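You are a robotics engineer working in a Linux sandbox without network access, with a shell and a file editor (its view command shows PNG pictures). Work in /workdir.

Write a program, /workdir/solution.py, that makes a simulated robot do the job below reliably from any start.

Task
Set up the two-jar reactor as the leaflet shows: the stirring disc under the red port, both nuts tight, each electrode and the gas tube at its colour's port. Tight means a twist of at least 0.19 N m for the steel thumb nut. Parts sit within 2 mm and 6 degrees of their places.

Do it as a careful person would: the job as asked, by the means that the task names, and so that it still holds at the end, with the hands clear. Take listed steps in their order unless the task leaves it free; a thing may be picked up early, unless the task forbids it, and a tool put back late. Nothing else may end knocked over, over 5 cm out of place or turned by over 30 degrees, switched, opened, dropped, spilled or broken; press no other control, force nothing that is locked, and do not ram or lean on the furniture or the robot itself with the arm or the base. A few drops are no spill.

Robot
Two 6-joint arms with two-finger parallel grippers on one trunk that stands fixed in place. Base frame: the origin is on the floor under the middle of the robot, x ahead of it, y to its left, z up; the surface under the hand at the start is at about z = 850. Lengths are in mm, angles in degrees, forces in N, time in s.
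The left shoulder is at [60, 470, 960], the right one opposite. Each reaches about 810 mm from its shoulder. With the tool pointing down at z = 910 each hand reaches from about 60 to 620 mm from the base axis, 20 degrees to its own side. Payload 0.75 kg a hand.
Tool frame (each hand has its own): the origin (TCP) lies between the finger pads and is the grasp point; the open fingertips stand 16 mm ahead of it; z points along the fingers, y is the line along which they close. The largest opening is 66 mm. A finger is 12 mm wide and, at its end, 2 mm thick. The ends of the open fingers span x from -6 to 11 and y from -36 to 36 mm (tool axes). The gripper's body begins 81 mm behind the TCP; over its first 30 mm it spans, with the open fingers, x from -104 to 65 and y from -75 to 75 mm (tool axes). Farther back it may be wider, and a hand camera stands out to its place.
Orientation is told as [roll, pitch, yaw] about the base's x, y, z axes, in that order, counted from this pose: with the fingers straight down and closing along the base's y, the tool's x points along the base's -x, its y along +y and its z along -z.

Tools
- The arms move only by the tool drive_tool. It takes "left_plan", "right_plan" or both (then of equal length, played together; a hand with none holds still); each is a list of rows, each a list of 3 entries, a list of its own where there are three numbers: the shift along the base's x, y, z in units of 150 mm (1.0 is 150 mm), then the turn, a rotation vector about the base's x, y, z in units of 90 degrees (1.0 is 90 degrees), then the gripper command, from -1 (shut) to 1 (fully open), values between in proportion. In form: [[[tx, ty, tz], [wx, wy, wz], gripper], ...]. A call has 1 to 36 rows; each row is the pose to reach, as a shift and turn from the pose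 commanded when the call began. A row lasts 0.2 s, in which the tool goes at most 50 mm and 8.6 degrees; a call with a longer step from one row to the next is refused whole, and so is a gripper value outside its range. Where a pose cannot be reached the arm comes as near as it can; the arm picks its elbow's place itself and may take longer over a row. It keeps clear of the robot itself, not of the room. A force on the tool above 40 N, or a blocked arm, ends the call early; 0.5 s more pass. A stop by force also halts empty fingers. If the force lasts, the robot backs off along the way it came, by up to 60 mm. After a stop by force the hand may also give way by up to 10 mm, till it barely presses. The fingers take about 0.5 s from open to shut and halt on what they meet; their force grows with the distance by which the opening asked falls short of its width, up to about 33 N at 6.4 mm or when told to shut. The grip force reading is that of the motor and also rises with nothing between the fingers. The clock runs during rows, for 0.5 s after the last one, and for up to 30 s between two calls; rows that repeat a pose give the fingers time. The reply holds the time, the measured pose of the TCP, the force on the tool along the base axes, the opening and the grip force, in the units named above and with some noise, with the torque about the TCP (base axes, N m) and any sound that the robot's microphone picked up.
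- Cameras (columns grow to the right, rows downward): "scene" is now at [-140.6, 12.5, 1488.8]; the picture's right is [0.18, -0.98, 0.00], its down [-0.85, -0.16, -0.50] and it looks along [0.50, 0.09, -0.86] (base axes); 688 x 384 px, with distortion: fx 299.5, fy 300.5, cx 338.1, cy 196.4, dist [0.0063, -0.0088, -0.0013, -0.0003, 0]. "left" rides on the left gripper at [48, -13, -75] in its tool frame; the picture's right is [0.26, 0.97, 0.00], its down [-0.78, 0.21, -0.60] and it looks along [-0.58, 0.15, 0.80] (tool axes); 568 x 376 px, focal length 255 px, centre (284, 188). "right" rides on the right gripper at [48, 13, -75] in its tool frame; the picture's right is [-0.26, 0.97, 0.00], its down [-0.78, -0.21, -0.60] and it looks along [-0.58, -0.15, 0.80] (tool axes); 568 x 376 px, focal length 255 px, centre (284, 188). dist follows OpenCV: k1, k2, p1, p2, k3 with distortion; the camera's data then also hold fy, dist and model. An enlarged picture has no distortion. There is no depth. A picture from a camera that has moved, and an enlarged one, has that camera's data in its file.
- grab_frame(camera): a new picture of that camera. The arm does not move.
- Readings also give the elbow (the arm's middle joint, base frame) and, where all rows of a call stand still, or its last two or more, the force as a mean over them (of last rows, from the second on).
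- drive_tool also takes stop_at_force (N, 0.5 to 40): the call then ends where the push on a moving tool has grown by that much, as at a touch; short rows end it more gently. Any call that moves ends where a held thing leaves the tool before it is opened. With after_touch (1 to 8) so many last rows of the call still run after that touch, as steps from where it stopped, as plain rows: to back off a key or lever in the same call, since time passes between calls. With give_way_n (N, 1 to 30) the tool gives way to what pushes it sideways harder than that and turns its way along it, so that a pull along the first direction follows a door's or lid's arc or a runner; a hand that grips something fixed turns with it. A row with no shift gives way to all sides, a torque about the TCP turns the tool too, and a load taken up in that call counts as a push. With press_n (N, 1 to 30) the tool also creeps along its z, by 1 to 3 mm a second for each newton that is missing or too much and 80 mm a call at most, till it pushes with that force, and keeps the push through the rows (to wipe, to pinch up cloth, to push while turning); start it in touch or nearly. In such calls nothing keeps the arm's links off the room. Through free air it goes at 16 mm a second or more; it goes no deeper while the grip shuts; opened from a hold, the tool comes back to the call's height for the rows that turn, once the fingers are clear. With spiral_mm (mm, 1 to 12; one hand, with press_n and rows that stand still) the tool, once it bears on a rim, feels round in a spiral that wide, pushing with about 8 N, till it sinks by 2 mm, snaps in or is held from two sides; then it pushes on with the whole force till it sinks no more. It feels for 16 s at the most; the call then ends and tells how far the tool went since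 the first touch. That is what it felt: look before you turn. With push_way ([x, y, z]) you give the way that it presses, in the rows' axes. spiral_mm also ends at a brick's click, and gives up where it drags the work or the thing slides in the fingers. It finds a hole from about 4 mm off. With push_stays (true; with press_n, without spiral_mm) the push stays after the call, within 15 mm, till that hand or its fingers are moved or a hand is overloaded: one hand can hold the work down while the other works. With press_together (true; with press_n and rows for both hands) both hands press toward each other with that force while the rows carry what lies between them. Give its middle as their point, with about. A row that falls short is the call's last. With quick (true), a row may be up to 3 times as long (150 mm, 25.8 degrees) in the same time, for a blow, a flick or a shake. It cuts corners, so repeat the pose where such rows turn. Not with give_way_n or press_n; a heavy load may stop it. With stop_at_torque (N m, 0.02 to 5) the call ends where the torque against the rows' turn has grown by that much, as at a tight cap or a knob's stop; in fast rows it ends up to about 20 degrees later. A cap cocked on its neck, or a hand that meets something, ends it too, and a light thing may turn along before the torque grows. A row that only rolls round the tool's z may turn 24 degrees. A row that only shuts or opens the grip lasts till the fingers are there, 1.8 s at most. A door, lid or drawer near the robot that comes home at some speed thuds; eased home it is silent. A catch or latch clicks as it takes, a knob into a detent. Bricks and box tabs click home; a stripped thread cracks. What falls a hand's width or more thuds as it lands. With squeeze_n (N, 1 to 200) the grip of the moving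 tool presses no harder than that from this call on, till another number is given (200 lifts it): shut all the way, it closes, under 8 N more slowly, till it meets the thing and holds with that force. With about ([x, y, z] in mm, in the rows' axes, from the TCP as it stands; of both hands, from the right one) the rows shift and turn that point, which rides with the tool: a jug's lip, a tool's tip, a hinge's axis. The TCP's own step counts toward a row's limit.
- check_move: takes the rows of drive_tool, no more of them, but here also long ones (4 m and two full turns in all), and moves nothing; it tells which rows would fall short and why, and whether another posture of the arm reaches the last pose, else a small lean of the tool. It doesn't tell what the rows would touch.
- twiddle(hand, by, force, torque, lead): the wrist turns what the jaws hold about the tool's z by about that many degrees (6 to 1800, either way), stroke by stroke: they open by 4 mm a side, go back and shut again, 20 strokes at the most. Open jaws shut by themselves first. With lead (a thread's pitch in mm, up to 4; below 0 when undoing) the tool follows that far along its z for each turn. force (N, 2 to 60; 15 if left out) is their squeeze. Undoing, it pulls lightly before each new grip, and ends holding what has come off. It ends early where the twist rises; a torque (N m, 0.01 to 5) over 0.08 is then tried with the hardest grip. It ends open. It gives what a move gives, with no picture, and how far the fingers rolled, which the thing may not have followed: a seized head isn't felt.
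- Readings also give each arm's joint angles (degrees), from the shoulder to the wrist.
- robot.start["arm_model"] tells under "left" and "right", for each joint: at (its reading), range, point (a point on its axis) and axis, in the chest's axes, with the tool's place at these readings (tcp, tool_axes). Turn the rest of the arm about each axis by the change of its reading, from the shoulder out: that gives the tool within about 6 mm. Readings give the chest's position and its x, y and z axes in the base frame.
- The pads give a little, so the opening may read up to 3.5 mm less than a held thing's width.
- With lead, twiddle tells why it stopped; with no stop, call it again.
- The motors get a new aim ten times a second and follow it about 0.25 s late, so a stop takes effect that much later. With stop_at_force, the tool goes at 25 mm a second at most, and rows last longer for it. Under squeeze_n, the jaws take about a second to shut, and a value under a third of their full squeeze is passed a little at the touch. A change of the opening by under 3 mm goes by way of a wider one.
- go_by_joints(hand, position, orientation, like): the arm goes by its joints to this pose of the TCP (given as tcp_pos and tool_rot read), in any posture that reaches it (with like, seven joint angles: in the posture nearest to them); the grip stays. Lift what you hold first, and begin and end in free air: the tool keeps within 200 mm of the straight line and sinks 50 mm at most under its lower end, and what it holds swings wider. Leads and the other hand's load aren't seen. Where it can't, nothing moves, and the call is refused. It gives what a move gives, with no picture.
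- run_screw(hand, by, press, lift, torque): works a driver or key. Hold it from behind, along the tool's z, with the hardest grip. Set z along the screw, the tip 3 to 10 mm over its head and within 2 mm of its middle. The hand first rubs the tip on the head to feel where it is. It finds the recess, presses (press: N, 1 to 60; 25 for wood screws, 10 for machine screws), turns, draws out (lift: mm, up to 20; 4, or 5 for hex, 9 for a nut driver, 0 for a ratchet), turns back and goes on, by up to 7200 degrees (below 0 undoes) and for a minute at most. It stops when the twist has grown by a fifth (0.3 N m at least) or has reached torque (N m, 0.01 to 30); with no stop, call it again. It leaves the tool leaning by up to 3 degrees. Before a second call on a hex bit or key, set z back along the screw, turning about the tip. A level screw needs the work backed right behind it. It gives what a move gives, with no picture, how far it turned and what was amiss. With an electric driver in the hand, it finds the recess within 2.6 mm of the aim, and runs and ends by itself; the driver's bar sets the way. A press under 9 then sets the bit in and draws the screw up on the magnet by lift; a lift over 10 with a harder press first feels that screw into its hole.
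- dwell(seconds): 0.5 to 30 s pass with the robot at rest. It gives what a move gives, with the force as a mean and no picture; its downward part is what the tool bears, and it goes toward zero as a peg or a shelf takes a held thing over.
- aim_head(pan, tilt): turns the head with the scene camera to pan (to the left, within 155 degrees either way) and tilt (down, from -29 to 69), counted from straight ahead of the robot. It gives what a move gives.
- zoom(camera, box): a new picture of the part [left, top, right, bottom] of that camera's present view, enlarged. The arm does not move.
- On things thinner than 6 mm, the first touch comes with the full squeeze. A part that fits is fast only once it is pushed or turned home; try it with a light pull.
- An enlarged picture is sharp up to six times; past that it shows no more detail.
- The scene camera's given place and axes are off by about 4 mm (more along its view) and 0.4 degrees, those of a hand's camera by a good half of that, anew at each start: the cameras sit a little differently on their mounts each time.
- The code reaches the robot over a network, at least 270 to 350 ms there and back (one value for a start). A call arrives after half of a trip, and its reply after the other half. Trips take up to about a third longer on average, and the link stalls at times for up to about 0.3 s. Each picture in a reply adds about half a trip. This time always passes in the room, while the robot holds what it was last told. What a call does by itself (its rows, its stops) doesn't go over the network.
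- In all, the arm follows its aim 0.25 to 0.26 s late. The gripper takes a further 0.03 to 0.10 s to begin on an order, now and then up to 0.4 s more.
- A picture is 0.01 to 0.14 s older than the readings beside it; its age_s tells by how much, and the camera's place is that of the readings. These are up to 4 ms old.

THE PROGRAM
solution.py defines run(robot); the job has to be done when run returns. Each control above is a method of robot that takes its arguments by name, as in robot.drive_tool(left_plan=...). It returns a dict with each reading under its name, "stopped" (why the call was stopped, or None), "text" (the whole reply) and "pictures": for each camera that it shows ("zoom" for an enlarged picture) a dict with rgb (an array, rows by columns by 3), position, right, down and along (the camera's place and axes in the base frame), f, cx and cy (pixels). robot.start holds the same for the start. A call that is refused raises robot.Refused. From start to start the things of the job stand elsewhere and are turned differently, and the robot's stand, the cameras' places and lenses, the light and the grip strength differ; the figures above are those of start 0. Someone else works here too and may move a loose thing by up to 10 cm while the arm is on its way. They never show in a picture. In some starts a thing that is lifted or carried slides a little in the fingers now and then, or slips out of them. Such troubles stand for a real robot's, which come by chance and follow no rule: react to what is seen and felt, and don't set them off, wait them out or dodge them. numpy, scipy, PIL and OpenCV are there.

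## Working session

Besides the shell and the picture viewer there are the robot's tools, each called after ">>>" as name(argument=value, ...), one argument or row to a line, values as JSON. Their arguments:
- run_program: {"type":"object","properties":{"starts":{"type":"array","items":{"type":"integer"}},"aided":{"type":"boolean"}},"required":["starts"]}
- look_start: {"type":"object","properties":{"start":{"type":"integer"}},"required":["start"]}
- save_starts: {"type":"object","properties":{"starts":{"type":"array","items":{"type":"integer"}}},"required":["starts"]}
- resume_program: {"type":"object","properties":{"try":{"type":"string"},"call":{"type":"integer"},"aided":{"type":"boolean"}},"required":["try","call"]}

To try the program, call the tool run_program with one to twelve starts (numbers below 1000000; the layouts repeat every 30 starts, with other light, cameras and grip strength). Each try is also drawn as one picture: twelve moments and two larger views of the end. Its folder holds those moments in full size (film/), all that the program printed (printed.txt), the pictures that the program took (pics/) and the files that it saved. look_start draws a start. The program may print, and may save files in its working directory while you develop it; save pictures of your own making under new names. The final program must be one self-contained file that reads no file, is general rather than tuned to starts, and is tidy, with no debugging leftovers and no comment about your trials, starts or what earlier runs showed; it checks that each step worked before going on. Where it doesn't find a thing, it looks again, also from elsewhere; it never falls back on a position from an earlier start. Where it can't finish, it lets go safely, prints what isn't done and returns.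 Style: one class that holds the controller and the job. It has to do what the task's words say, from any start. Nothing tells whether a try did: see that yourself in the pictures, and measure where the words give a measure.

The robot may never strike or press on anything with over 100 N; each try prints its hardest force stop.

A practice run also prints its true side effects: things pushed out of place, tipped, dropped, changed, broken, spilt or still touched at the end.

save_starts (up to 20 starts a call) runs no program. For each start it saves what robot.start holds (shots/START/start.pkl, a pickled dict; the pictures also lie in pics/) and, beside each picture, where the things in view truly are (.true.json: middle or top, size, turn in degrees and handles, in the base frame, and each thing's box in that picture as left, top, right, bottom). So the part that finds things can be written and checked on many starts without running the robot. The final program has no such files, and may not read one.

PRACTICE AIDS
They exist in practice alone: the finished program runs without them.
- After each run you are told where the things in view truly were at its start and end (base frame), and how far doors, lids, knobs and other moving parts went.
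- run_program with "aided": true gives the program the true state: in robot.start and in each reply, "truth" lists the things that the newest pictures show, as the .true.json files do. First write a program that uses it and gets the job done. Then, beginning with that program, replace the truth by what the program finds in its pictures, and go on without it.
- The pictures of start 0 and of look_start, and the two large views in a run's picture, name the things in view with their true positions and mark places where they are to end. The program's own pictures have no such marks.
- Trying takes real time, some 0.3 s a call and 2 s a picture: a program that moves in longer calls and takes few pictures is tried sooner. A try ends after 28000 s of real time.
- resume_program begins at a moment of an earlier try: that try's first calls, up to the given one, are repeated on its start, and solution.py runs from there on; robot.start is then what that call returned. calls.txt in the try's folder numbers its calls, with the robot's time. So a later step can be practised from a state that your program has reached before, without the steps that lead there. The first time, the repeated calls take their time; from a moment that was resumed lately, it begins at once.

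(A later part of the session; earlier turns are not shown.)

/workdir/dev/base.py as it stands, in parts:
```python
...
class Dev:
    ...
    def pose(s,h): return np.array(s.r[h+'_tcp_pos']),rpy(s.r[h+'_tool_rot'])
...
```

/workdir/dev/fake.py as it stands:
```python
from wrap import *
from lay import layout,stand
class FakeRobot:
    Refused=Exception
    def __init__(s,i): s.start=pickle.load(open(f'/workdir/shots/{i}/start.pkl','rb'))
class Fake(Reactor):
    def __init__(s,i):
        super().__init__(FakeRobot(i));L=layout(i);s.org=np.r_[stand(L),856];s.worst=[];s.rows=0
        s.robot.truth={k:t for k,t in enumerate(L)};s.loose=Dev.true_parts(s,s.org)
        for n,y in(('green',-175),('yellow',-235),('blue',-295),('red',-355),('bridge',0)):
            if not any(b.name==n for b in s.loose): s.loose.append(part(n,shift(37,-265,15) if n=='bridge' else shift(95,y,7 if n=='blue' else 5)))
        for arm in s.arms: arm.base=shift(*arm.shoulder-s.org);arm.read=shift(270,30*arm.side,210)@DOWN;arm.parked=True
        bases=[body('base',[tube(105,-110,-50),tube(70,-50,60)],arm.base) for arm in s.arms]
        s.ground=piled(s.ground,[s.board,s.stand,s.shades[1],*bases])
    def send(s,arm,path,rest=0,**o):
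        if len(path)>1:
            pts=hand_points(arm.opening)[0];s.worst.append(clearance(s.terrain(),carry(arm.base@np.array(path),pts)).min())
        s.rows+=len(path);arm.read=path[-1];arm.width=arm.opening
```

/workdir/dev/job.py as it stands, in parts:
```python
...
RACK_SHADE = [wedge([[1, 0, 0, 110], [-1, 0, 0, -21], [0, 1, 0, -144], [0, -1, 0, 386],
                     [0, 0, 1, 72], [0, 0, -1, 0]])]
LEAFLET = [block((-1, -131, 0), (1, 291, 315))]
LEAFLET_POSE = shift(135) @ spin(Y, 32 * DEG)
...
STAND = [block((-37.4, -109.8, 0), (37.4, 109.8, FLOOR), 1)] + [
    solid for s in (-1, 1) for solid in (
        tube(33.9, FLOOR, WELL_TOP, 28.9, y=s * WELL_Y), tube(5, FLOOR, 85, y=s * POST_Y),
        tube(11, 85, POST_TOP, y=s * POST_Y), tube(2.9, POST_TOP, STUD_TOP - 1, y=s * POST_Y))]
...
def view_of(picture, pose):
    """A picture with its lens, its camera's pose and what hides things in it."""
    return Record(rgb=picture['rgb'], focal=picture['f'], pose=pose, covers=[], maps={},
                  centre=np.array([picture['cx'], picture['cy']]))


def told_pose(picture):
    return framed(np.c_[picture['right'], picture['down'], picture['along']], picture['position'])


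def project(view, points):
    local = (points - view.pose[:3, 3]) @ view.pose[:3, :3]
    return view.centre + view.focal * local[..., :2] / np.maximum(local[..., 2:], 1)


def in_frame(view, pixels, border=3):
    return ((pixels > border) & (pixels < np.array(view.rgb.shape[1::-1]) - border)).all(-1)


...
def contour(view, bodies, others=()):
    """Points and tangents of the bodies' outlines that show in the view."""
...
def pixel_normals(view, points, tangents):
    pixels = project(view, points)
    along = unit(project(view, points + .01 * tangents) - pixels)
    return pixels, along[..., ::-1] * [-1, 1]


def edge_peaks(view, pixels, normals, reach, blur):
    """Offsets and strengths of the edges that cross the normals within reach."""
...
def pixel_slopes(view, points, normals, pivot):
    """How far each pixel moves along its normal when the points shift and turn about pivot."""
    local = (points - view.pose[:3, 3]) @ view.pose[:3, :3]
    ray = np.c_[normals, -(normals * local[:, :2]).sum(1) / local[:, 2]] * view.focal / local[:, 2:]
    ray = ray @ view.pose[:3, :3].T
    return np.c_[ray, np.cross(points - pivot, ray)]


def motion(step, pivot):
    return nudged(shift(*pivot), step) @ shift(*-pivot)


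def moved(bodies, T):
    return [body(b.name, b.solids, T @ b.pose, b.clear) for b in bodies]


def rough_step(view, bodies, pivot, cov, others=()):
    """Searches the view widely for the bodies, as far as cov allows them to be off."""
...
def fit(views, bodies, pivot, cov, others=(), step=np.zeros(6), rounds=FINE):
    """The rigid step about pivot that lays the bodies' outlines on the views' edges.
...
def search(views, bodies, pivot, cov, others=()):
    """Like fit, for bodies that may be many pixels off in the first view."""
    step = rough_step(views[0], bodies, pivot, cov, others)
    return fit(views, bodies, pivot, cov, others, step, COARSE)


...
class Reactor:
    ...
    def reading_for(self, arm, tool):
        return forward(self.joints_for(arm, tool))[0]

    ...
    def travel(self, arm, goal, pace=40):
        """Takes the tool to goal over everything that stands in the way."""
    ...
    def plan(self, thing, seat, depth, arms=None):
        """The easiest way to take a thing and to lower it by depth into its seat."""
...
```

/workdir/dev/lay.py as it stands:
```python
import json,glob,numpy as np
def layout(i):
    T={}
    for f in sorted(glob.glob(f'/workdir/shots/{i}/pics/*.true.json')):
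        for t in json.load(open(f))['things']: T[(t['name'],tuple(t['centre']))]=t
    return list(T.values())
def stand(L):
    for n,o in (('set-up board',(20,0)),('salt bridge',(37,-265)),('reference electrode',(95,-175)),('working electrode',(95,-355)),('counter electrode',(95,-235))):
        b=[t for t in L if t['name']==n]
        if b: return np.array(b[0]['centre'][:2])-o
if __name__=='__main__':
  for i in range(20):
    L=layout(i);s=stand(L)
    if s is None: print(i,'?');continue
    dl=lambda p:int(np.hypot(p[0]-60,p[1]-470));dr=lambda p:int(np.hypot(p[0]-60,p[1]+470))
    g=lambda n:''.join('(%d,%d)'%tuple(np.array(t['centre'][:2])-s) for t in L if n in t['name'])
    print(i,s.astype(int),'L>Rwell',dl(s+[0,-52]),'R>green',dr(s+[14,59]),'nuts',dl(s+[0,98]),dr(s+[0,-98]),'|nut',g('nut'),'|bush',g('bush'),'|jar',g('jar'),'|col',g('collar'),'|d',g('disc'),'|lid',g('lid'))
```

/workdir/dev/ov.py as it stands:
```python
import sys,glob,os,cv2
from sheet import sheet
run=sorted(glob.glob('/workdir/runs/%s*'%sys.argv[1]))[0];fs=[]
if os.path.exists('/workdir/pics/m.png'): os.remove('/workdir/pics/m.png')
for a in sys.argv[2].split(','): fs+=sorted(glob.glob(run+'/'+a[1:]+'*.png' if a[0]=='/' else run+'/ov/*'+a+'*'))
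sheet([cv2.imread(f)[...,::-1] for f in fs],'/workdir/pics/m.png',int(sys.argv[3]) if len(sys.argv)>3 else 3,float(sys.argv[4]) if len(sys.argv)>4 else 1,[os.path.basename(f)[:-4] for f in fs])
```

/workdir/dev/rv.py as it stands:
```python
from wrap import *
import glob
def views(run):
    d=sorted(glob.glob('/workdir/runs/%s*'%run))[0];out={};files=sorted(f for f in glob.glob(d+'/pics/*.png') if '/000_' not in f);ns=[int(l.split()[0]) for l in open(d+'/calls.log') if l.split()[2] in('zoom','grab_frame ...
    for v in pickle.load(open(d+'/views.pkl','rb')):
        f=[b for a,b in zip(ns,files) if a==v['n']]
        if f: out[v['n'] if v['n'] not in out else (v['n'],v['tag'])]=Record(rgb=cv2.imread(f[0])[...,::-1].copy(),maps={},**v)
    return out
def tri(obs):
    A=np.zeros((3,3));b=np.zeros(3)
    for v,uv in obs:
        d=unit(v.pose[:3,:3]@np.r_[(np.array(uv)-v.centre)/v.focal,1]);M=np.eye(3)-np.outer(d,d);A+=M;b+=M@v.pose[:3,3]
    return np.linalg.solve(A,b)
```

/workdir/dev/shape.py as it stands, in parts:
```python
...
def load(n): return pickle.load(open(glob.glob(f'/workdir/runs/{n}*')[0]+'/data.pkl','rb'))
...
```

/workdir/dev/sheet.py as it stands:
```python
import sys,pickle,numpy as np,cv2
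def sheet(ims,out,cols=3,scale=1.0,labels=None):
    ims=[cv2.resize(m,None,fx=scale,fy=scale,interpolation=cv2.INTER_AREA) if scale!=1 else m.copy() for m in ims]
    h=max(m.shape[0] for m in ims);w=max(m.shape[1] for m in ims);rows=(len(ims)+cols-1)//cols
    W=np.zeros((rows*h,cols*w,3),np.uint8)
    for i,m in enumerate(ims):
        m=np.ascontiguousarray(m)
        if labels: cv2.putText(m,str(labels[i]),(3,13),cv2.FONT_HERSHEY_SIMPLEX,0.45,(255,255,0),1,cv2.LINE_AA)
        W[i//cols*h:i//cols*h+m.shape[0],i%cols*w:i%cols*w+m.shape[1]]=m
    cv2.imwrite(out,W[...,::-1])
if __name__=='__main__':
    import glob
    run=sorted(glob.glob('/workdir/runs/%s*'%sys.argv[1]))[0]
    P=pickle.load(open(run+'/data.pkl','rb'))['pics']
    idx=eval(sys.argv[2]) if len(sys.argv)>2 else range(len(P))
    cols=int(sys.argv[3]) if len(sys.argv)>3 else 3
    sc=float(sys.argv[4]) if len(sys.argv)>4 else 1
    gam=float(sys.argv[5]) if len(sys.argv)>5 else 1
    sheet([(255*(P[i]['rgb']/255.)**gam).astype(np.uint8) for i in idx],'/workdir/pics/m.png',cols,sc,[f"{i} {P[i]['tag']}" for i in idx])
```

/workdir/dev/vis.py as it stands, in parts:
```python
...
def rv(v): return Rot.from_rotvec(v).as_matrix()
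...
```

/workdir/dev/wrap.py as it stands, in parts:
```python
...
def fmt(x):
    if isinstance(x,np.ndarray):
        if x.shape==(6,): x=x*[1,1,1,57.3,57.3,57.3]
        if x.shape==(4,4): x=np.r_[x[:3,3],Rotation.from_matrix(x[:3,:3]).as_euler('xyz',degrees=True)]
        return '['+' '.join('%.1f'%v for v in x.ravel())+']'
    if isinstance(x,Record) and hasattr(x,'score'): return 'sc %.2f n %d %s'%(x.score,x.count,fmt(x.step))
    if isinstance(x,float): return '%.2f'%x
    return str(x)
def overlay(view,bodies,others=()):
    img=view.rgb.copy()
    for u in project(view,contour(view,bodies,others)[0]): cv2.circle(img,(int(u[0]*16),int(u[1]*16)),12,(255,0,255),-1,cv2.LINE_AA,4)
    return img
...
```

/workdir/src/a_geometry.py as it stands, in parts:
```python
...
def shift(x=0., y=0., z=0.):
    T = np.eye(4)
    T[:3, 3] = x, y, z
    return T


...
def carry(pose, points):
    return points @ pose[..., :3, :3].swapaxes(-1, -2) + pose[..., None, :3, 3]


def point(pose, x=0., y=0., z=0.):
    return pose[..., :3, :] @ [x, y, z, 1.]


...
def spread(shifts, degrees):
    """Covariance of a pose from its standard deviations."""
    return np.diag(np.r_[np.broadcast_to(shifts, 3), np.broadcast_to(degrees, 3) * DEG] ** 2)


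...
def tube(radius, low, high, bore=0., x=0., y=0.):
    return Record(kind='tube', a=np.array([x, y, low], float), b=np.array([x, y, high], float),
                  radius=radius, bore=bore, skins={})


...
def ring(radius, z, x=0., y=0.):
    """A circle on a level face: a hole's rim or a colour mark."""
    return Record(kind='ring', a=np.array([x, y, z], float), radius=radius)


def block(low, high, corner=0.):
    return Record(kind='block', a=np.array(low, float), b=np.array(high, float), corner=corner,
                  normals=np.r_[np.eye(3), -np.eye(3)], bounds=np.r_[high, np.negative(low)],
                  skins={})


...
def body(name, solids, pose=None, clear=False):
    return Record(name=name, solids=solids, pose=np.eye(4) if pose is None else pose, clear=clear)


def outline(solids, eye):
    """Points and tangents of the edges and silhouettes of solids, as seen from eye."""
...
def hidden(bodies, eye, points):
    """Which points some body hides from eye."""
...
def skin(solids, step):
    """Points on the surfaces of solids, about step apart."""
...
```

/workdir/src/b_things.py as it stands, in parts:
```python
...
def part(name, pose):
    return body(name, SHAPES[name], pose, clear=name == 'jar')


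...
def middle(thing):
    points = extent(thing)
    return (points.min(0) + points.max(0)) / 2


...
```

```bash
cd /workdir; for r in runs/010_*; do echo $r; sed -n '/loose/,$p' $r/log.txt | cut -c1-200 | grep -v checkp; grep -h "spiral" $r/calls.log | cut -c1-500 | sed 's/{.*}//'; done
```

```text
runs/010_start0
38 72s loose ('jar', '[-28.0 277.0 0.0]') ('collar', '[57.0 463.0 -6.0]') ('jar', '[56.0 161.0 0.0]') ('collar', '[101.0 369.0 0.0]') ('disc', '[38.0 320.0 0.0]') ('lid', '[-42.0 -265.0 0.0]') ('bushi
38 72s plan jar left 10 0.48
41 81s look l sc 0.88 n 221 [0.7 -0.5 -0.2 -0.0 -0.0 0.1]
42 81s examine sc 0.44 n 278 [1.7 0.1 -0.1 0.0 -0.0 0.0]
51 94s grip [-0.9 1.5 -1.6 0.4 0.3 0.1] 55.90
54 102s look l sc 0.61 n 701 [0.6 -0.3 0.3 -0.0 -0.1 0.0]
55 102s held sc 0.37 n 278 [0.0 0.5 -0.7 -0.2 -0.0 -0.0]
55 102s host sc 0.39 n 394 [0.1 -0.2 0.1 -0.0 -0.0 -0.0]
60 110s over [-0.4 0.6 14.2 0.3 0.0 0.2] [-2.6 5.2 -1.2]
61 116s spiral [0.6 -1.8 0.6 0.2 -0.0 -0.3] [0.5 -0.1 1.0] stopped in row 2 (left hand): it sank and bears again, or is held from two sides; the commanded pose is now the measured one
64 120s look l sc 0.60 n 803 [0.2 0.0 0.2 -0.0 -0.0 0.0]
64 120s truth [('cell jar', '[-28.0 277.0 35.0]', 0), ('cell jar', '[0.0 -52.0 49.0]', 0)]
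64 120s plan jar left 0 0.00
66 124s look l sc 0.90 n 132 [-0.4 -0.4 0.1 -0.1 0.1 -0.0]
67 124s examine sc 0.38 n 278 [-0.2 1.0 -0.1 0.1 -0.2 0.0]
72 133s grip [0.2 0.1 -0.1 0.2 0.1 0.1] 56.00
75 141s look l sc 0.62 n 572 [1.0 -0.7 0.2 0.1 -0.0 -0.1]
76 141s held sc 0.32 n 278 [-0.0 0.2 0.0 -1.2 1.5 0.0]
76 141s host sc 0.50 n 369 [-0.1 0.0 0.1 0.0 0.0 -0.0]
80 148s over [0.4 -0.7 15.0 -0.2 -0.1 -0.1] [-0.1 -1.2 0.1]
81 156s spiral [-0.6 -0.5 1.6 -0.8 -0.7 0.2] [0.9 -2.3 0.6] stopped in row 2 (left hand): it sank and bears again, or is held from two sides; the commanded pose is now the measured one
82 157s down [-0.7 -0.6 1.5 -0.6 -0.5 0.1] [-1.1 1.5 2.0] None
83 158s down [-0.5 -1.1 1.4 -0.2 -0.1 -0.2] [-1.5 3.0 4.0] None
84 159s down [-0.3 -0.9 1.2 -0.2 -0.0 -0.2] [-2.8 4.2 10.8] None
87 163s look l sc 0.65 n 577 [0.2 -0.0 0.0 0.0 -0.0 -0.0]
87 163s truth [('cell jar', '[0.0 52.0 49.0]', 0), ('cell jar', '[0.0 -52.0 49.0]', 0)]
87 163s plan collar left 10 0.79
89 169s look l sc 0.66 n 27 [0.3 -0.4 -0.2 -0.0 0.0 -0.0]
90 169s examine sc 0.76 n 233 [-1.7 -0.3 0.1 0.1 -0.1 -0.0]
95 177s grip [-0.3 -0.9 -1.6 0.1 -0.1 -0.0] 56.40
98 186s look l sc 0.71 n 551 [-0.2 -0.0 -0.0 0.0 -0.0 0.0]
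99 186s held sc 0.59 n 220 [0.2 0.1 -0.1 -0.2 -0.4 0.0]
99 186s host sc 0.52 n 182 [0.1 -0.2 0.0 -0.0 0.0 0.0]
102 191s over [-0.1 0.7 9.8 0.4 0.1 0.1] [-0.4 1.2 -0.1]
103 209s spiral [-2.2 2.8 2.6 -1.2 -0.6 0.3] [2.3 -4.9 6.2] None
104 211s down [-2.2 2.5 2.5 -0.0 -0.1 0.1] [0.1 0.9 5.1] None
105 212s down [-0.4 0.1 1.2 -0.1 -0.3 -0.2] [-1.2 1.6 9.3] None
106 213s down [-0.2 -0.4 0.8 -0.1 0.2 -0.3] [-3.0 4.0 11.5] None
109 217s look l sc 0.65 n 755 [0.1 0.1 -0.0 0.0 -0.0 0.0]
109 217s truth [('sealing collar', '[57.0 463.0 1.0]', 0), ('sealing collar', '[0.0 -52.0 84.0]', 0)]
109 217s plan collar left -20 6.78
111 225s look l sc 0.96 n 24 [-0.1 -0.6 0.3 0.0 0.0 -0.0]
112 225s examine sc 0.07 n 252 [-3.7 -4.8 0.0 0.0 0.0 -0.0]
117 232s grip [-0.4 -0.5 -2.8 -0.0 -0.1 -0.3] 0.00
119 235s no grip
61 116.1 drive_tool  stopped in row 2 (left hand): it sank and bears again, or is held from two sides; the commanded pose is now the measured one | left joints allow a turn about the tool's z of: [170.0, -170.0] / the left tool went since the first touch: [0.2, -0.4, -7.8] / stopped in row 2 (left hand): it sank and bears again, or is held from two sides; the commanded pos
81 155.9 drive_tool  stopped in row 2 (left hand): it sank and bears again, or is held from two sides; the commanded pose is now the measured one | left joints allow a turn about the tool's z of: [290.0, -50.0] / the left tool went since the first touch: [0.1, 1.0, -7.8] / stopped in row 2 (left hand): it sank and bears again, or is held from two sides; the commanded pose
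103 209.3 drive_tool  None | left joints allow a turn about the tool's z of: [170.0, -170.0] / the left tool went since the first touch: [-2.9, 4.0, 0.3]
runs/010_start1
38 73s loose ('jar', '[-57.0 238.0 0.0]') ('collar', '[-56.0 379.0 0.0]') ('jar', '[56.0 169.0 0.0]') ('collar', '[89.0 371.0 0.0]') ('disc', '[11.0 289.0 0.0]') ('lid', '[-42.0 -265.0 0.0]') ('bushin
38 73s plan jar left 20 1.81
41 82s look l sc 0.77 n 246 [-0.5 0.2 -0.3 0.0 -0.0 0.0]
42 82s examine sc 0.40 n 271 [1.4 0.7 -0.2 0.0 -0.4 0.0]
49 92s grip [-0.5 0.1 -0.2 0.1 -0.2 -0.1] 55.80
52 100s look l sc 0.61 n 557 [0.2 0.3 -0.4 0.1 0.0 0.0]
53 100s held sc 0.47 n 278 [-0.8 0.9 -1.1 -0.5 -0.6 0.0]
53 100s host sc 0.35 n 282 [0.2 -0.1 0.1 0.0 -0.0 -0.0]
57 106s over [0.0 0.2 12.8 0.4 0.1 0.1] [-2.4 4.2 -1.9]
58 118s spiral [1.6 -1.0 -0.4 -0.1 -0.5 0.2] [1.2 -0.5 -0.7] stopped in row 2 (left hand): it sank and bears again, or is held from two sides; the commanded pose is now the measured one
61 122s look l sc 0.63 n 670 [0.0 -0.1 0.0 0.1 0.0 0.0]
61 122s truth [('cell jar', '[-57.0 238.0 35.0]', 0), ('cell jar', '[0.0 -52.0 49.0]', 0)]
61 122s plan jar left 0 0.00
63 126s look l sc 0.92 n 248 [0.3 -0.2 0.2 -0.1 -0.0 0.0]
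64 126s examine sc 0.43 n 278 [0.6 1.0 -0.2 0.2 -0.3 0.0]
73 140s grip [-1.0 1.3 -2.0 0.3 0.4 -0.3] 55.90
76 148s look l sc 0.52 n 686 [0.5 0.4 -0.0 -0.0 -0.1 -0.0]
77 148s held sc 0.08 n 278 [0.2 0.2 0.5 2.7 -1.7 0.0]
77 148s host sc 0.39 n 382 [-0.1 0.4 0.1 -0.0 -0.0 0.0]
82 158s over [-1.6 -0.2 11.7 0.2 0.5 -0.4] [-3.2 2.1 0.1]
83 180s spiral [-1.2 -2.5 -40.3 -0.8 -0.3 -1.8] [-1.1 -0.8 5.0] None
86 188s look l sc 0.21 n 379 [0.1 -0.1 -0.0 0.0 -0.0 -0.0]
86 188s truth [('cell jar', '[64.0 -3.0 28.0]', 90), ('cell jar', '[-4.0 -46.0 54.0]', 5)]
86 188s plan collar left 20 2.01
88 191s look l sc 0.22 n 517 [0.0 -0.0 -0.1 -0.0 -0.0 -0.0]
89 191s examine sc 0.77 n 223 [0.4 1.6 0.1 -0.1 -0.0 0.0]
94 202s grip [0.5 0.5 -0.4 -0.0 0.1 0.6] 56.70
97 210s look l sc 0.45 n 449 [-0.0 0.2 -0.2 0.1 -0.0 0.1]
98 210s held sc 0.53 n 227 [-0.2 0.2 -0.7 -0.0 -0.3 0.0]
98 210s host sc 0.07 n 203 [0.0 0.0 0.0 0.0 -0.0 0.0]
104 219s over [0.6 1.5 10.2 -0.0 0.0 -0.1] [-1.3 6.8 4.3]
105 236s spiral [2.7 0.4 5.0 -0.2 1.1 -4.5] [-4.4 5.1 2.9] None
106 238s down [1.3 0.3 5.8 0.0 -0.4 -1.1] [-2.1 3.1 -1.2] stopped in row 3 (left hand): the force on the tool changed by as much as was asked; the commanded pose now lies on the row's line, as far alo
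107 240s down [2.1 -0.6 5.7 -0.5 -0.3 -0.3] [1.2 0.1 4.3] None
108 241s down [2.3 -0.8 5.4 -0.8 -0.7 -0.1] [-0.4 1.2 12.0] None
111 244s look l sc 0.34 n 537 [-0.1 0.1 -0.1 0.0 0.0 0.0]
111 244s truth [('sealing collar', '[-56.0 379.0 7.0]', 0), ('sealing collar', '[-5.0 -41.0 90.0]', 24)]
58 118.2 drive_tool  stopped in row 2 (left hand): it sank and bears again, or is held from two sides; the commanded pose is now the measured one | left joints allow a turn about the tool's z of: [180.0, -160.0] / the left tool went since the first touch: [-0.7, 0.8, -9.3] / stopped in row 2 (left hand): it sank and bears again, or is held from two sides; the commanded po
83 179.8 drive_tool  None | left joints allow a turn about the tool's z of: [270.0, -70.0] / the left tool went since the first touch: [-1.1, 1.1, 0.0]
105 236.3 drive_tool  None | left joints allow a turn about the tool's z of: [180.0, -170.0] / the left tool went since the first touch: [2.6, -1.1, -5.2] / stops so far: 1, the hardest at 40 N
```

```bash
cd /workdir; rm -f pics/m.png; sed -n '65,84p' runs/010_start1/calls.log | sed 's/left joints allow[^/]*//' | cut -c1-260; python3 dev/ov.py 010_start1 042_ex,052,053_held,053_host,076,077_held 3 1
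```

```text
65 129.5 drive_tool {'left_plan': 3} None | 
66 131.0 drive_tool {'left_plan': 3} None | 
67 132.8 drive_tool {'left_plan': 5} None | 
68 133.9 drive_tool {'left_plan': 1} None | 
69 134.9 drive_tool {'left_plan': 1} None | 
70 135.9 drive_tool {'left_plan': 1} None | 
71 137.1 drive_tool {'left_plan': 1} None | 
72 138.1 drive_tool {'left_plan': 1} None | 
73 140.1 drive_tool {'left_plan': 2} None | 
74 142.5 drive_tool {'left_plan': 5} None | 
75 148.5 drive_tool {'left_plan': 24} None | 
76 148.5 grab_frame {'camera': 'left'} None | taken
77 148.5 zoom {'camera': 'left', 'box': [120.63013418106746, 47.76530622240723, 441.60322615988434, 260.2404516168353]} None | 1.77 times; it has an f, cx and cy of its own
78 153.4 drive_tool {'left_plan': 5} stopped in row 5 (left hand): the held thing left the tool; the commanded pose is now the measured one | / stopped in row 5 (left hand): the held thing left the tool; the commanded pose is now the measured one
79 155.3 drive_tool {'left_plan': 5} None | 
80 156.3 drive_tool {'left_plan': 1} None | 
81 157.4 drive_tool {'left_plan': 1} None | 
82 158.4 drive_tool {'left_plan': 1} None | 
83 179.8 drive_tool {'left_plan': 2, 'press_n': 6, 'spiral_mm': 4, 'push_way': [-0.005144293281667039, 0.007364646464120947, -0.9999596483002154]} None | / the left tool went since the first touch: [-1.1, 1.1, 0.0]
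84 185.9 drive_tool {'left_plan': 2} None | 
```

View /workdir/pics/m.png

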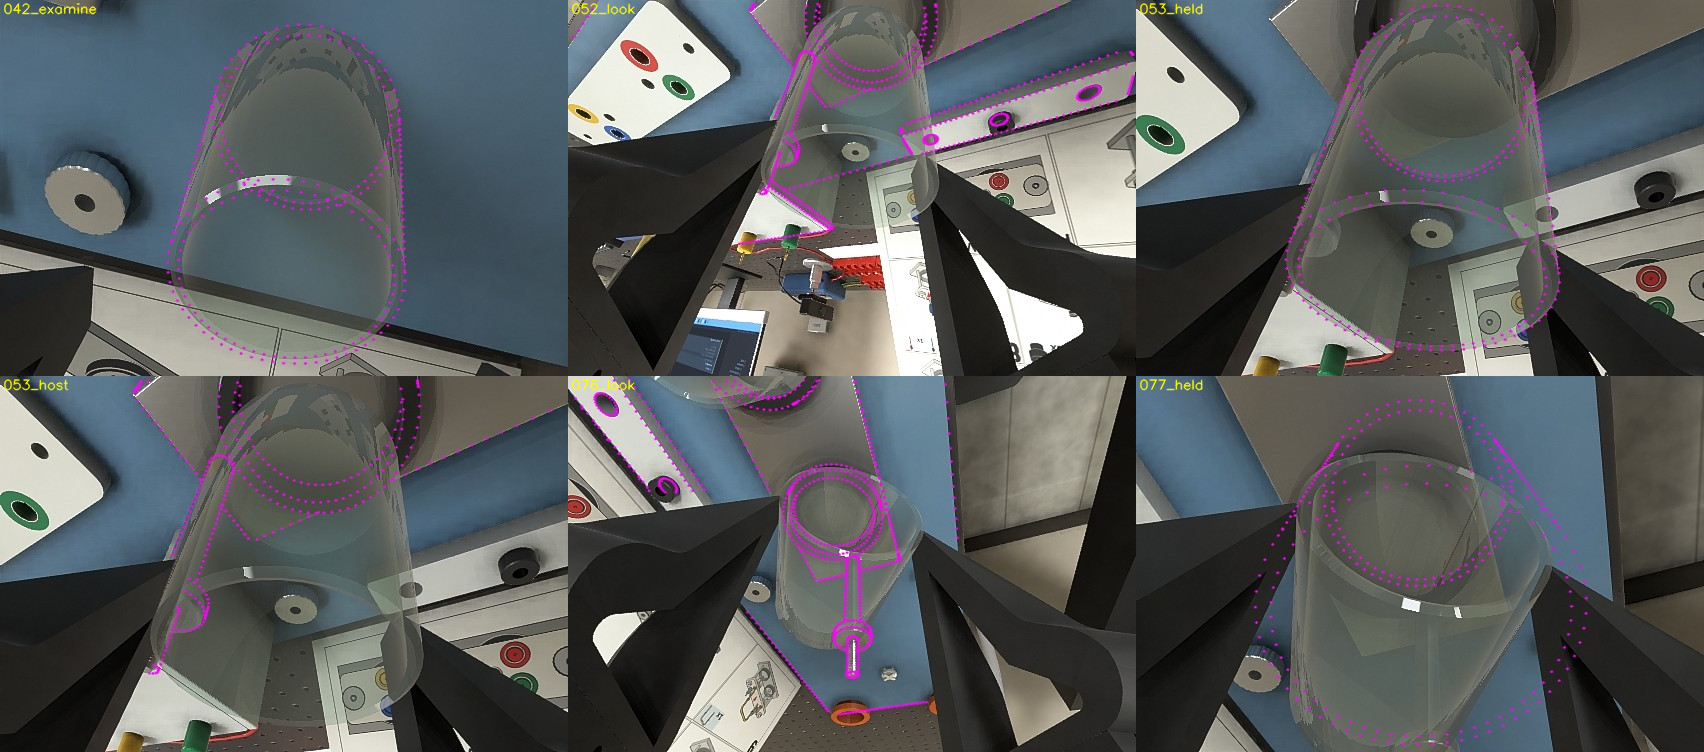

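```bash
cd /workdir/dev; rm -f ../pics/m.png; python3 - <<'E'
from fake import *
s=Fake(1);arm=s.arms[0]
th=[b for b in s.loose if b.name=='jar'][0];print(fmt(th.pose))
way=s.plan(th,shift(0,WELL_Y,FLOOR),12);print(way.tilt,way.cost)
arm.parked=False;arm.read=s.reading_for(arm,shift(z=30)@th.pose@way.turn@way.hold);arm.held=part('jar',inv(way.hold));s.loose=[b for b in s.loose if b.name!='jar'];arm.opening=0;arm.width=56
def send(arm,path,**o):
    for T in path: print(fmt(arm.base@T@arm.held.pose),end=' ; ')
s.send=send;s.travel(arm,shift(z=26)@way.seat@way.hold,30)
E
ls ../runs/010_start1/film; python3 - <<'E'
import cv2,glob
from sheet import sheet
fs=sorted(glob.glob('/workdir/runs/010_start1/film/*'))
sheet([cv2.imread(f)[...,::-1] for f in fs[6:9]],'/workdir/pics/m.png',3,.7,[f.split('/')[-1] for f in fs[6:9]])
E
```

```text
[-57.0 238.0 0.0 0.0 0.0 0.0]
0 0.0
[-57.0 238.0 40.4 -0.0 0.0 -0.0] ; [-57.0 238.0 66.5 -0.0 0.0 -0.0] ; [-57.0 238.0 92.5 -0.0 0.0 -0.0] ; [-57.0 238.0 118.5 -0.0 0.0 -0.0] ; [-57.0 238.0 144.6 -0.0 0.0 -0.0] ; [-57.0 238.0 155.0 -0.0 0.0 -0.0] ; [-53.6 231.5 156.4 0.0 0.0 2.4] ; [-45.8 215.0 159.4 0.0 0.0 8.6] ; [-39.0 198.2 161.6 0.0 0.0 14.7] ; [-33.1 181.1 163.1 -0.0 0.0 20.8] ; [-28.2 163.8 163.8 -0.0 0.0 26.9] ; [-24.3 146.5 163.7 -0.0 0.0 33.1] ; [-21.6 129.1 162.9 0.0 0.0 39.2] ; [-19.8 111.8 161.4 -0.0 0.0 45.3] ; [-19.2 94.6 159.2 0.0 0.0 51.4] ; [-19.7 77.7 156.3 -0.0 0.0 57.6] ; [-20.2 71.0 155.0 0.0 0.0 60.0] ; [-18.8 69.7 146.9 0.0 0.0 60.0] ; [-15.3 66.4 126.8 0.0 0.0 60.0] ; [-11.8 63.2 106.6 0.0 0.0 60.0] ; [-8.4 59.9 86.4 0.0 0.0 60.0] ; [-4.9 56.6 66.2 0.0 0.0 60.0] ; [-1.4 53.3 46.1 0.0 0.0 60.0] ; [0.0 52.0 38.0 0.0 0.0 60.0] ; 00_0s.png
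01_17s.png
02_38s.png
03_55s.png
04_73s.png
05_85s.png
06_106s.png
07_127s.png
08_143s.png
09_180s.png
10_214s.png
11_245s.png
```

View /workdir/pics/m.png

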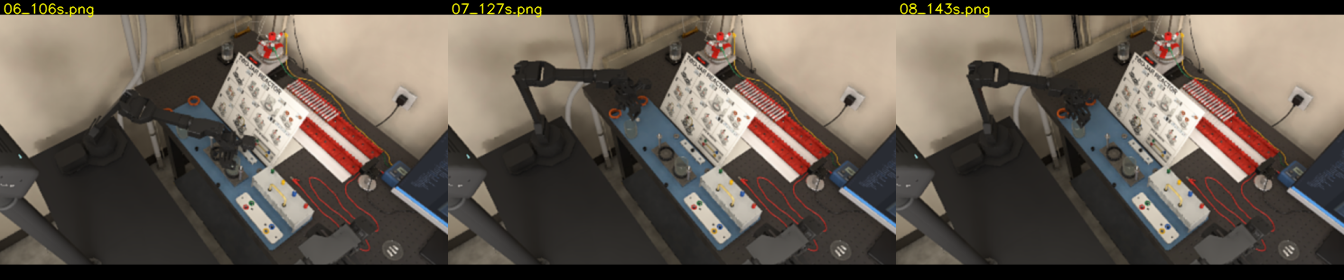

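```bash
cd /workdir/dev; rm -f ../pics/m.png
cat > dims.py <<'E'
from rv import *
def dims(items,build,par,free=None,reaches=(5,4,3,2,1.5,1.5),prior=1.):
    """items: [view, pose, cov, others]; build(par)->solids; every item's pose is refitted"""
    free=free or list(par);nf=len(free)
    for it in items: it.append(np.zeros(6))
    for reach in reaches:
        H=np.eye(nf)/prior**2;b=np.zeros(nf);S=build(Record(**par));sc=[]
        for it in items:
            v,T0,cov,oth,step=it;piv=point(T0,z=skin(S,8)[:,2].max()/2);cl=getattr(build,'clear',False)
            f=fit([v],[body('b',S,T0,cl)],piv,cov,oth,step,((reach,1.),));it[4]=step=f.step;T=motion(step,piv)@T0;sc.append(f.score)
            eye=point(inv(T),*v.pose[:3,3]);P,Tg=outline(S,eye);Pw=carry(T,P);k=in_frame(v,project(v,Pw))&~hidden([body('b',S,T,cl),*oth,*v.covers],v.pose[:3,3],Pw)
            if k.sum()<5: continue
            uv,n=pixel_normals(v,Pw[k],Tg[k]@T[:3,:3].T);rr=reach*max(1,v.focal/600);off,w=edge_peaks(v,uv,n,np.ceil(rr+1),1.);s=w/(1+(off/rr*2)**2)**2;j=np.arange(len(s)),s.argmax(1);s=s[j]/(2*rr)**2;r=off[j];Jm=[]
            for name in free:
                for e in(1e-4,-1e-4):
                    P2=outline(build(Record(**{**par,name:par[name]+e})),eye)[0]
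                    if len(P2)==len(P): break
                Jm.append(((project(v,carry(T,P2[k]))-uv)*n).sum(1)/e if len(P2)==len(P) else 0*r)
            Jm=np.c_[np.array(Jm).T,pixel_slopes(v,Pw[k],n,piv)];h=Jm.T@(Jm*s[:,None]);g=Jm.T@(s*r)
            K=h[:nf,nf:]@inv(h[nf:,nf:]+inv(cov));H+=h[:nf,:nf]-K@h[nf:,:nf];b+=g[:nf]-K@(g[nf:]-inv(cov)@step)
        for name,d in zip(free,np.linalg.solve(H,b)): par[name]+=d
    print({k:'%.2f~%.2f'%(par[k],e) for k,e in zip(free,np.diag(inv(H))**.5)},'score %.2f'%np.mean(sc))
    S=build(Record(**par));return [overlay(it[0],[body('b',S,motion(it[4],point(it[1],z=skin(S,8)[:,2].max()/2))@it[1],getattr(build,'clear',False))],it[3]) for it in items]
E
python3 - <<'E'
from dims import *
from sheet import sheet
V0=views('010_start0');V1=views('010_start1');sh=[body('rack',RACK_SHADE),body('l',LEAFLET,LEAFLET_POSE)]
def world(p):
    S=[block((-p.sx,-p.sy,0),(p.sx,p.sy,p.fl),1)]
    for s in(-1,1): S+=[tube(p.wo,p.fl,p.wt,p.wi,y=s*p.wy),tube(p.pr,p.fl,p.f0,y=s*98),tube(p.fr,p.f0,p.f1,y=s*98),tube(p.sr,p.f1,p.st,y=s*98)]
    return S+[block((-87.5,-390,-6),(127.5,390,0),12),block((p.h0,-p.hy,0),(p.h1,p.hy,p.hz),3),*[ring(p.hr,p.hz,102,y) for y in(-50,0,50)],block((p.r0,-265-p.ry,p.rz0),(p.r1,-265+p.ry,p.rz),1)]
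par=dict(sx=37.4,sy=109.8,fl=13,wo=33.9,wi=28.9,wt=25.5,wy=52,pr=5,f0=87,f1=92,fr=11,sr=2.9,st=112.5,h0=88,h1=116,hy=70,hz=12,hr=5.5,r0=20,r1=110,ry=121,rz0=72,rz=77)
it=[[v,np.eye(4),spread(1.5,.2),sh] for V,m in((V0,60),(V1,60)) for k,v in V.items() if v.tag in('look','host') and v.n<m and len(contour(v,[body('s',STAND)])[0])>200]
ims=dims(it,world,par);print(len(it))
import shape
P=shape.load('004')['pics'];it=[]
for g in([4,5,7],[1,2]):
    v=view_of(P[g[0]],shift(-285,-10,-856)@told_pose(P[g[0]]));b=[body('w',world(Record(**par)))];c=v.pose[:3,3].copy();f=search([v],b,c,spread(8,2));M=inv(motion(f.step,c));print(fmt(f))
    it+=[[view_of(P[i],M@shift(-285,-10,-856)@told_pose(P[i])),np.eye(4),spread(1,.3),sh] for i in g]
ims2=dims(it,world,dict(par))
sheet(ims2[:3],'/workdir/pics/m.png',3)
def jar(p): return [tube(p.r,p.z0,70,p.b)]
jar.clear=True
it=[[v,v.bodies[0][1],spread(1,1),[]] for V in(V0,V1) for v in V.values() if v.tag in('examine','held') and v.bodies[0][0]=='jar' and v.n!=77]
dims(it,jar,dict(r=28.5,z0=1,b=26))
def col(p): return [tube(p.r,0,p.h,p.b),tube(29,p.h,15,p.b)]
it=[[v,v.bodies[0][1],spread(1,1),[]] for V in(V0,V1) for v in V.values() if v.tag in('examine','held') and v.bodies[0][0]=='collar' and v.n!=112]
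dims(it,col,dict(r=25.5,h=7,b=21))
E
```

```text
{'sx': '37.43~0.09', 'sy': '109.80~0.16', 'fl': '12.30~0.25', 'wo': '33.82~0.07', 'wi': '28.69~0.08', 'wt': '24.47~0.25', 'wy': '52.02~0.08', 'pr': '4.91~0.10', 'f0': '86.32~0.40', 'f1': '90.85~0.29', 'fr': '10.81~0.09', 'sr': '2.56~0.10', 'st': '111.94~0.36', 'h0': '87.99~0.13', 'h1': '116.43~0.19', 'hy': '70.12~0.19', 'hz': '11.11~0.20', 'hr': '5.74~0.09', 'r0': '19.41~0.23', 'r1': '110.11~0.29', 'ry': '121.08~0.17', 'rz0': '69.63~0.49', 'rz': '76.57~0.25'} score 0.71
21
sc 0.65 n 1299 [6.2 -2.0 -0.7 1.6 -2.5 -3.0]
sc 0.74 n 1082 [0.8 -1.0 -3.5 0.4 -0.8 -2.8]
{'sx': '37.32~0.12', 'sy': '109.67~0.21', 'fl': '12.63~0.29', 'wo': '33.85~0.09', 'wi': '28.79~0.08', 'wt': '24.64~0.28', 'wy': '52.06~0.10', 'pr': '4.95~0.10', 'f0': '86.05~0.44', 'f1': '90.93~0.38', 'fr': '10.90~0.10', 'sr': '2.65~0.12', 'st': '111.60~0.49', 'h0': '87.89~0.22', 'h1': '116.08~0.27', 'hy': '70.09~0.23', 'hz': '11.29~0.28', 'hr': '5.85~0.13', 'r0': '19.42~1.00', 'r1': '110.11~1.00', 'ry': '121.22~0.90', 'rz0': '69.60~0.97', 'rz': '76.29~0.62'} score 0.77
{'r': '28.46~0.10', 'z0': '1.10~0.48', 'b': '25.81~0.10'} score 0.42
{'r': '25.20~0.31', 'h': '7.29~0.22', 'b': '21.11~0.07'} score 0.67
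```

View /workdir/pics/m.png

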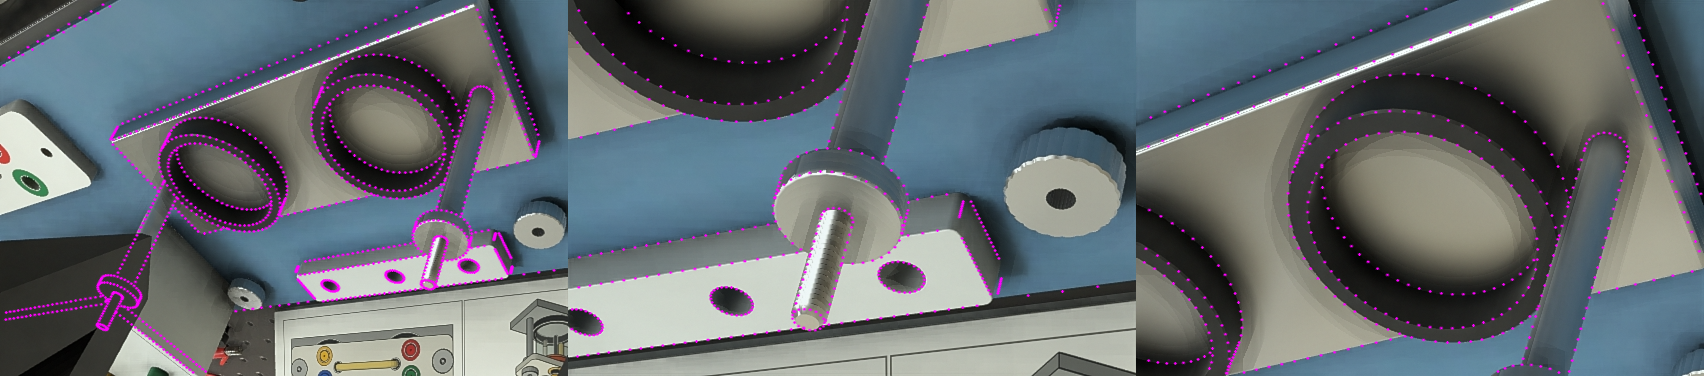

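```bash
cd /workdir/dev; rm -f ../pics/m.png; python3 - <<'E'
from dims import *
from sheet import sheet
V0=views('010_start0');V1=views('010_start1');sh=[body('rack',RACK_SHADE),body('l',LEAFLET,LEAFLET_POSE)]
def world(p):
    S=[block((-p.sx,-p.sy,p.z0),(p.sx,p.sy,p.fl),1)]
    for s in(-1,1): S+=[tube(33.85,p.wb,p.wt,28.75,y=s*52),tube(4.95,14,p.f0,y=s*98),tube(10.9,p.f0,92,y=s*98),tube(2.7,92,p.st,y=s*98)]
    return S+[block((p.m0,-p.my,p.mb),(p.m1,p.my,p.mt),12),block((88,-70,0),(116.1,70,p.hz),3),*[ring(5.8,p.hz,102,y) for y in(-50,0,50)],block((p.r0,-265-p.ry,p.rz0),(p.r1,-265+p.ry,p.rz),1)]
par=dict(sx=37.4,sy=109.8,z0=1,fl=13.5,wb=14,wt=25.8,f0=87,st=112.8,hz=12,r0=19.5,r1=110,ry=121,rz0=71,rz=77.3,m0=-87.5,m1=127.5,my=390,mb=-5,mt=.5)
it=[[v,shift(z=-1),spread(1.5,.2),sh] for V,m in((V0,60),(V1,60)) for k,v in V.items() if v.tag in('look','host') and v.n<m and len(contour(v,[body('s',STAND)])[0])>100]
dims(it,world,par)
import shape
P=shape.load('004')['pics'];ims=[]
def one(idx,name,at,build,par,**k):
    it=[]
    for i in idx:
        v=view_of(P[i],shift(-285,-10,-856)@told_pose(P[i]));b=[body('b',build(Record(**par)),shift(*at))];c=middle(b[0]);best=None
        for dx in(-10,0,10):
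          for dy in(-10,0,10):
            st=rough_step(v,b,c,spread(4,2),()) if 0 else None
            bb=moved(b,shift(dx,dy));cc=middle(bb[0]);f=search([v],bb,cc,spread(4,2.5))
            if best is None or f.score>best[0]: best=(f.score,motion(f.step,cc)@bb[0].pose)
        it.append([v,best[1],spread(5,3),[]])
    print(name,end=' ');ims.extend(dims(it,build,par,**k))
one([11,16],'bush',(44,216,0),lambda p:[tube(p.r,p.z0,p.h),tube(8,p.h,p.t),ring(p.b,p.t)],dict(r=5.3,z0=0,h=9,b=3.2,t=18))
one([6],'nut',(83,97,0),lambda p:[tube(12.8,0,p.h),ring(p.b,p.h)],dict(h=13,b=3))
one([9,14],'disc',(38,320,0),lambda p:[tube(10,p.a,p.b)],dict(a=3,b=7))
one([10,15],'collar',(101,369,0),lambda p:[tube(p.r,0,p.h,p.b),tube(29,p.h,15,p.b)],dict(r=25.5,h=7,b=21))
sheet([m[:,70:-70] for m in ims],'/workdir/pics/m.png',4,.9)
E
```

```text
{'sx': '37.49~0.10', 'sy': '109.85~0.16', 'z0': '2.22~0.70', 'fl': '12.96~0.28', 'wb': '13.45~0.27', 'wt': '25.42~0.23', 'f0': '87.34~0.36', 'st': '112.70~0.35', 'hz': '12.12~0.22', 'r0': '19.54~0.22', 'r1': '110.10~0.29', 'ry': '121.10~0.17', 'rz0': '70.04~0.46', 'rz': '77.47~0.25', 'm0': '-87.42~0.19', 'm1': '127.98~0.33', 'my': '390.61~0.56', 'mb': '-4.86~0.99', 'mt': '-0.12~0.48'} score 0.71
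bush {'r': '5.29~0.31', 'z0': '0.12~0.69', 'h': '9.26~0.67', 'b': '2.96~0.51', 't': '17.38~0.65'} score 0.86
nut {'h': '12.90~0.72', 'b': '3.33~0.36'} score 0.80
disc {'a': '3.02~0.76', 'b': '6.71~0.75'} score 0.67
collar {'r': '25.48~0.66', 'h': '7.16~0.32', 'b': '21.00~0.14'} score 0.78
```

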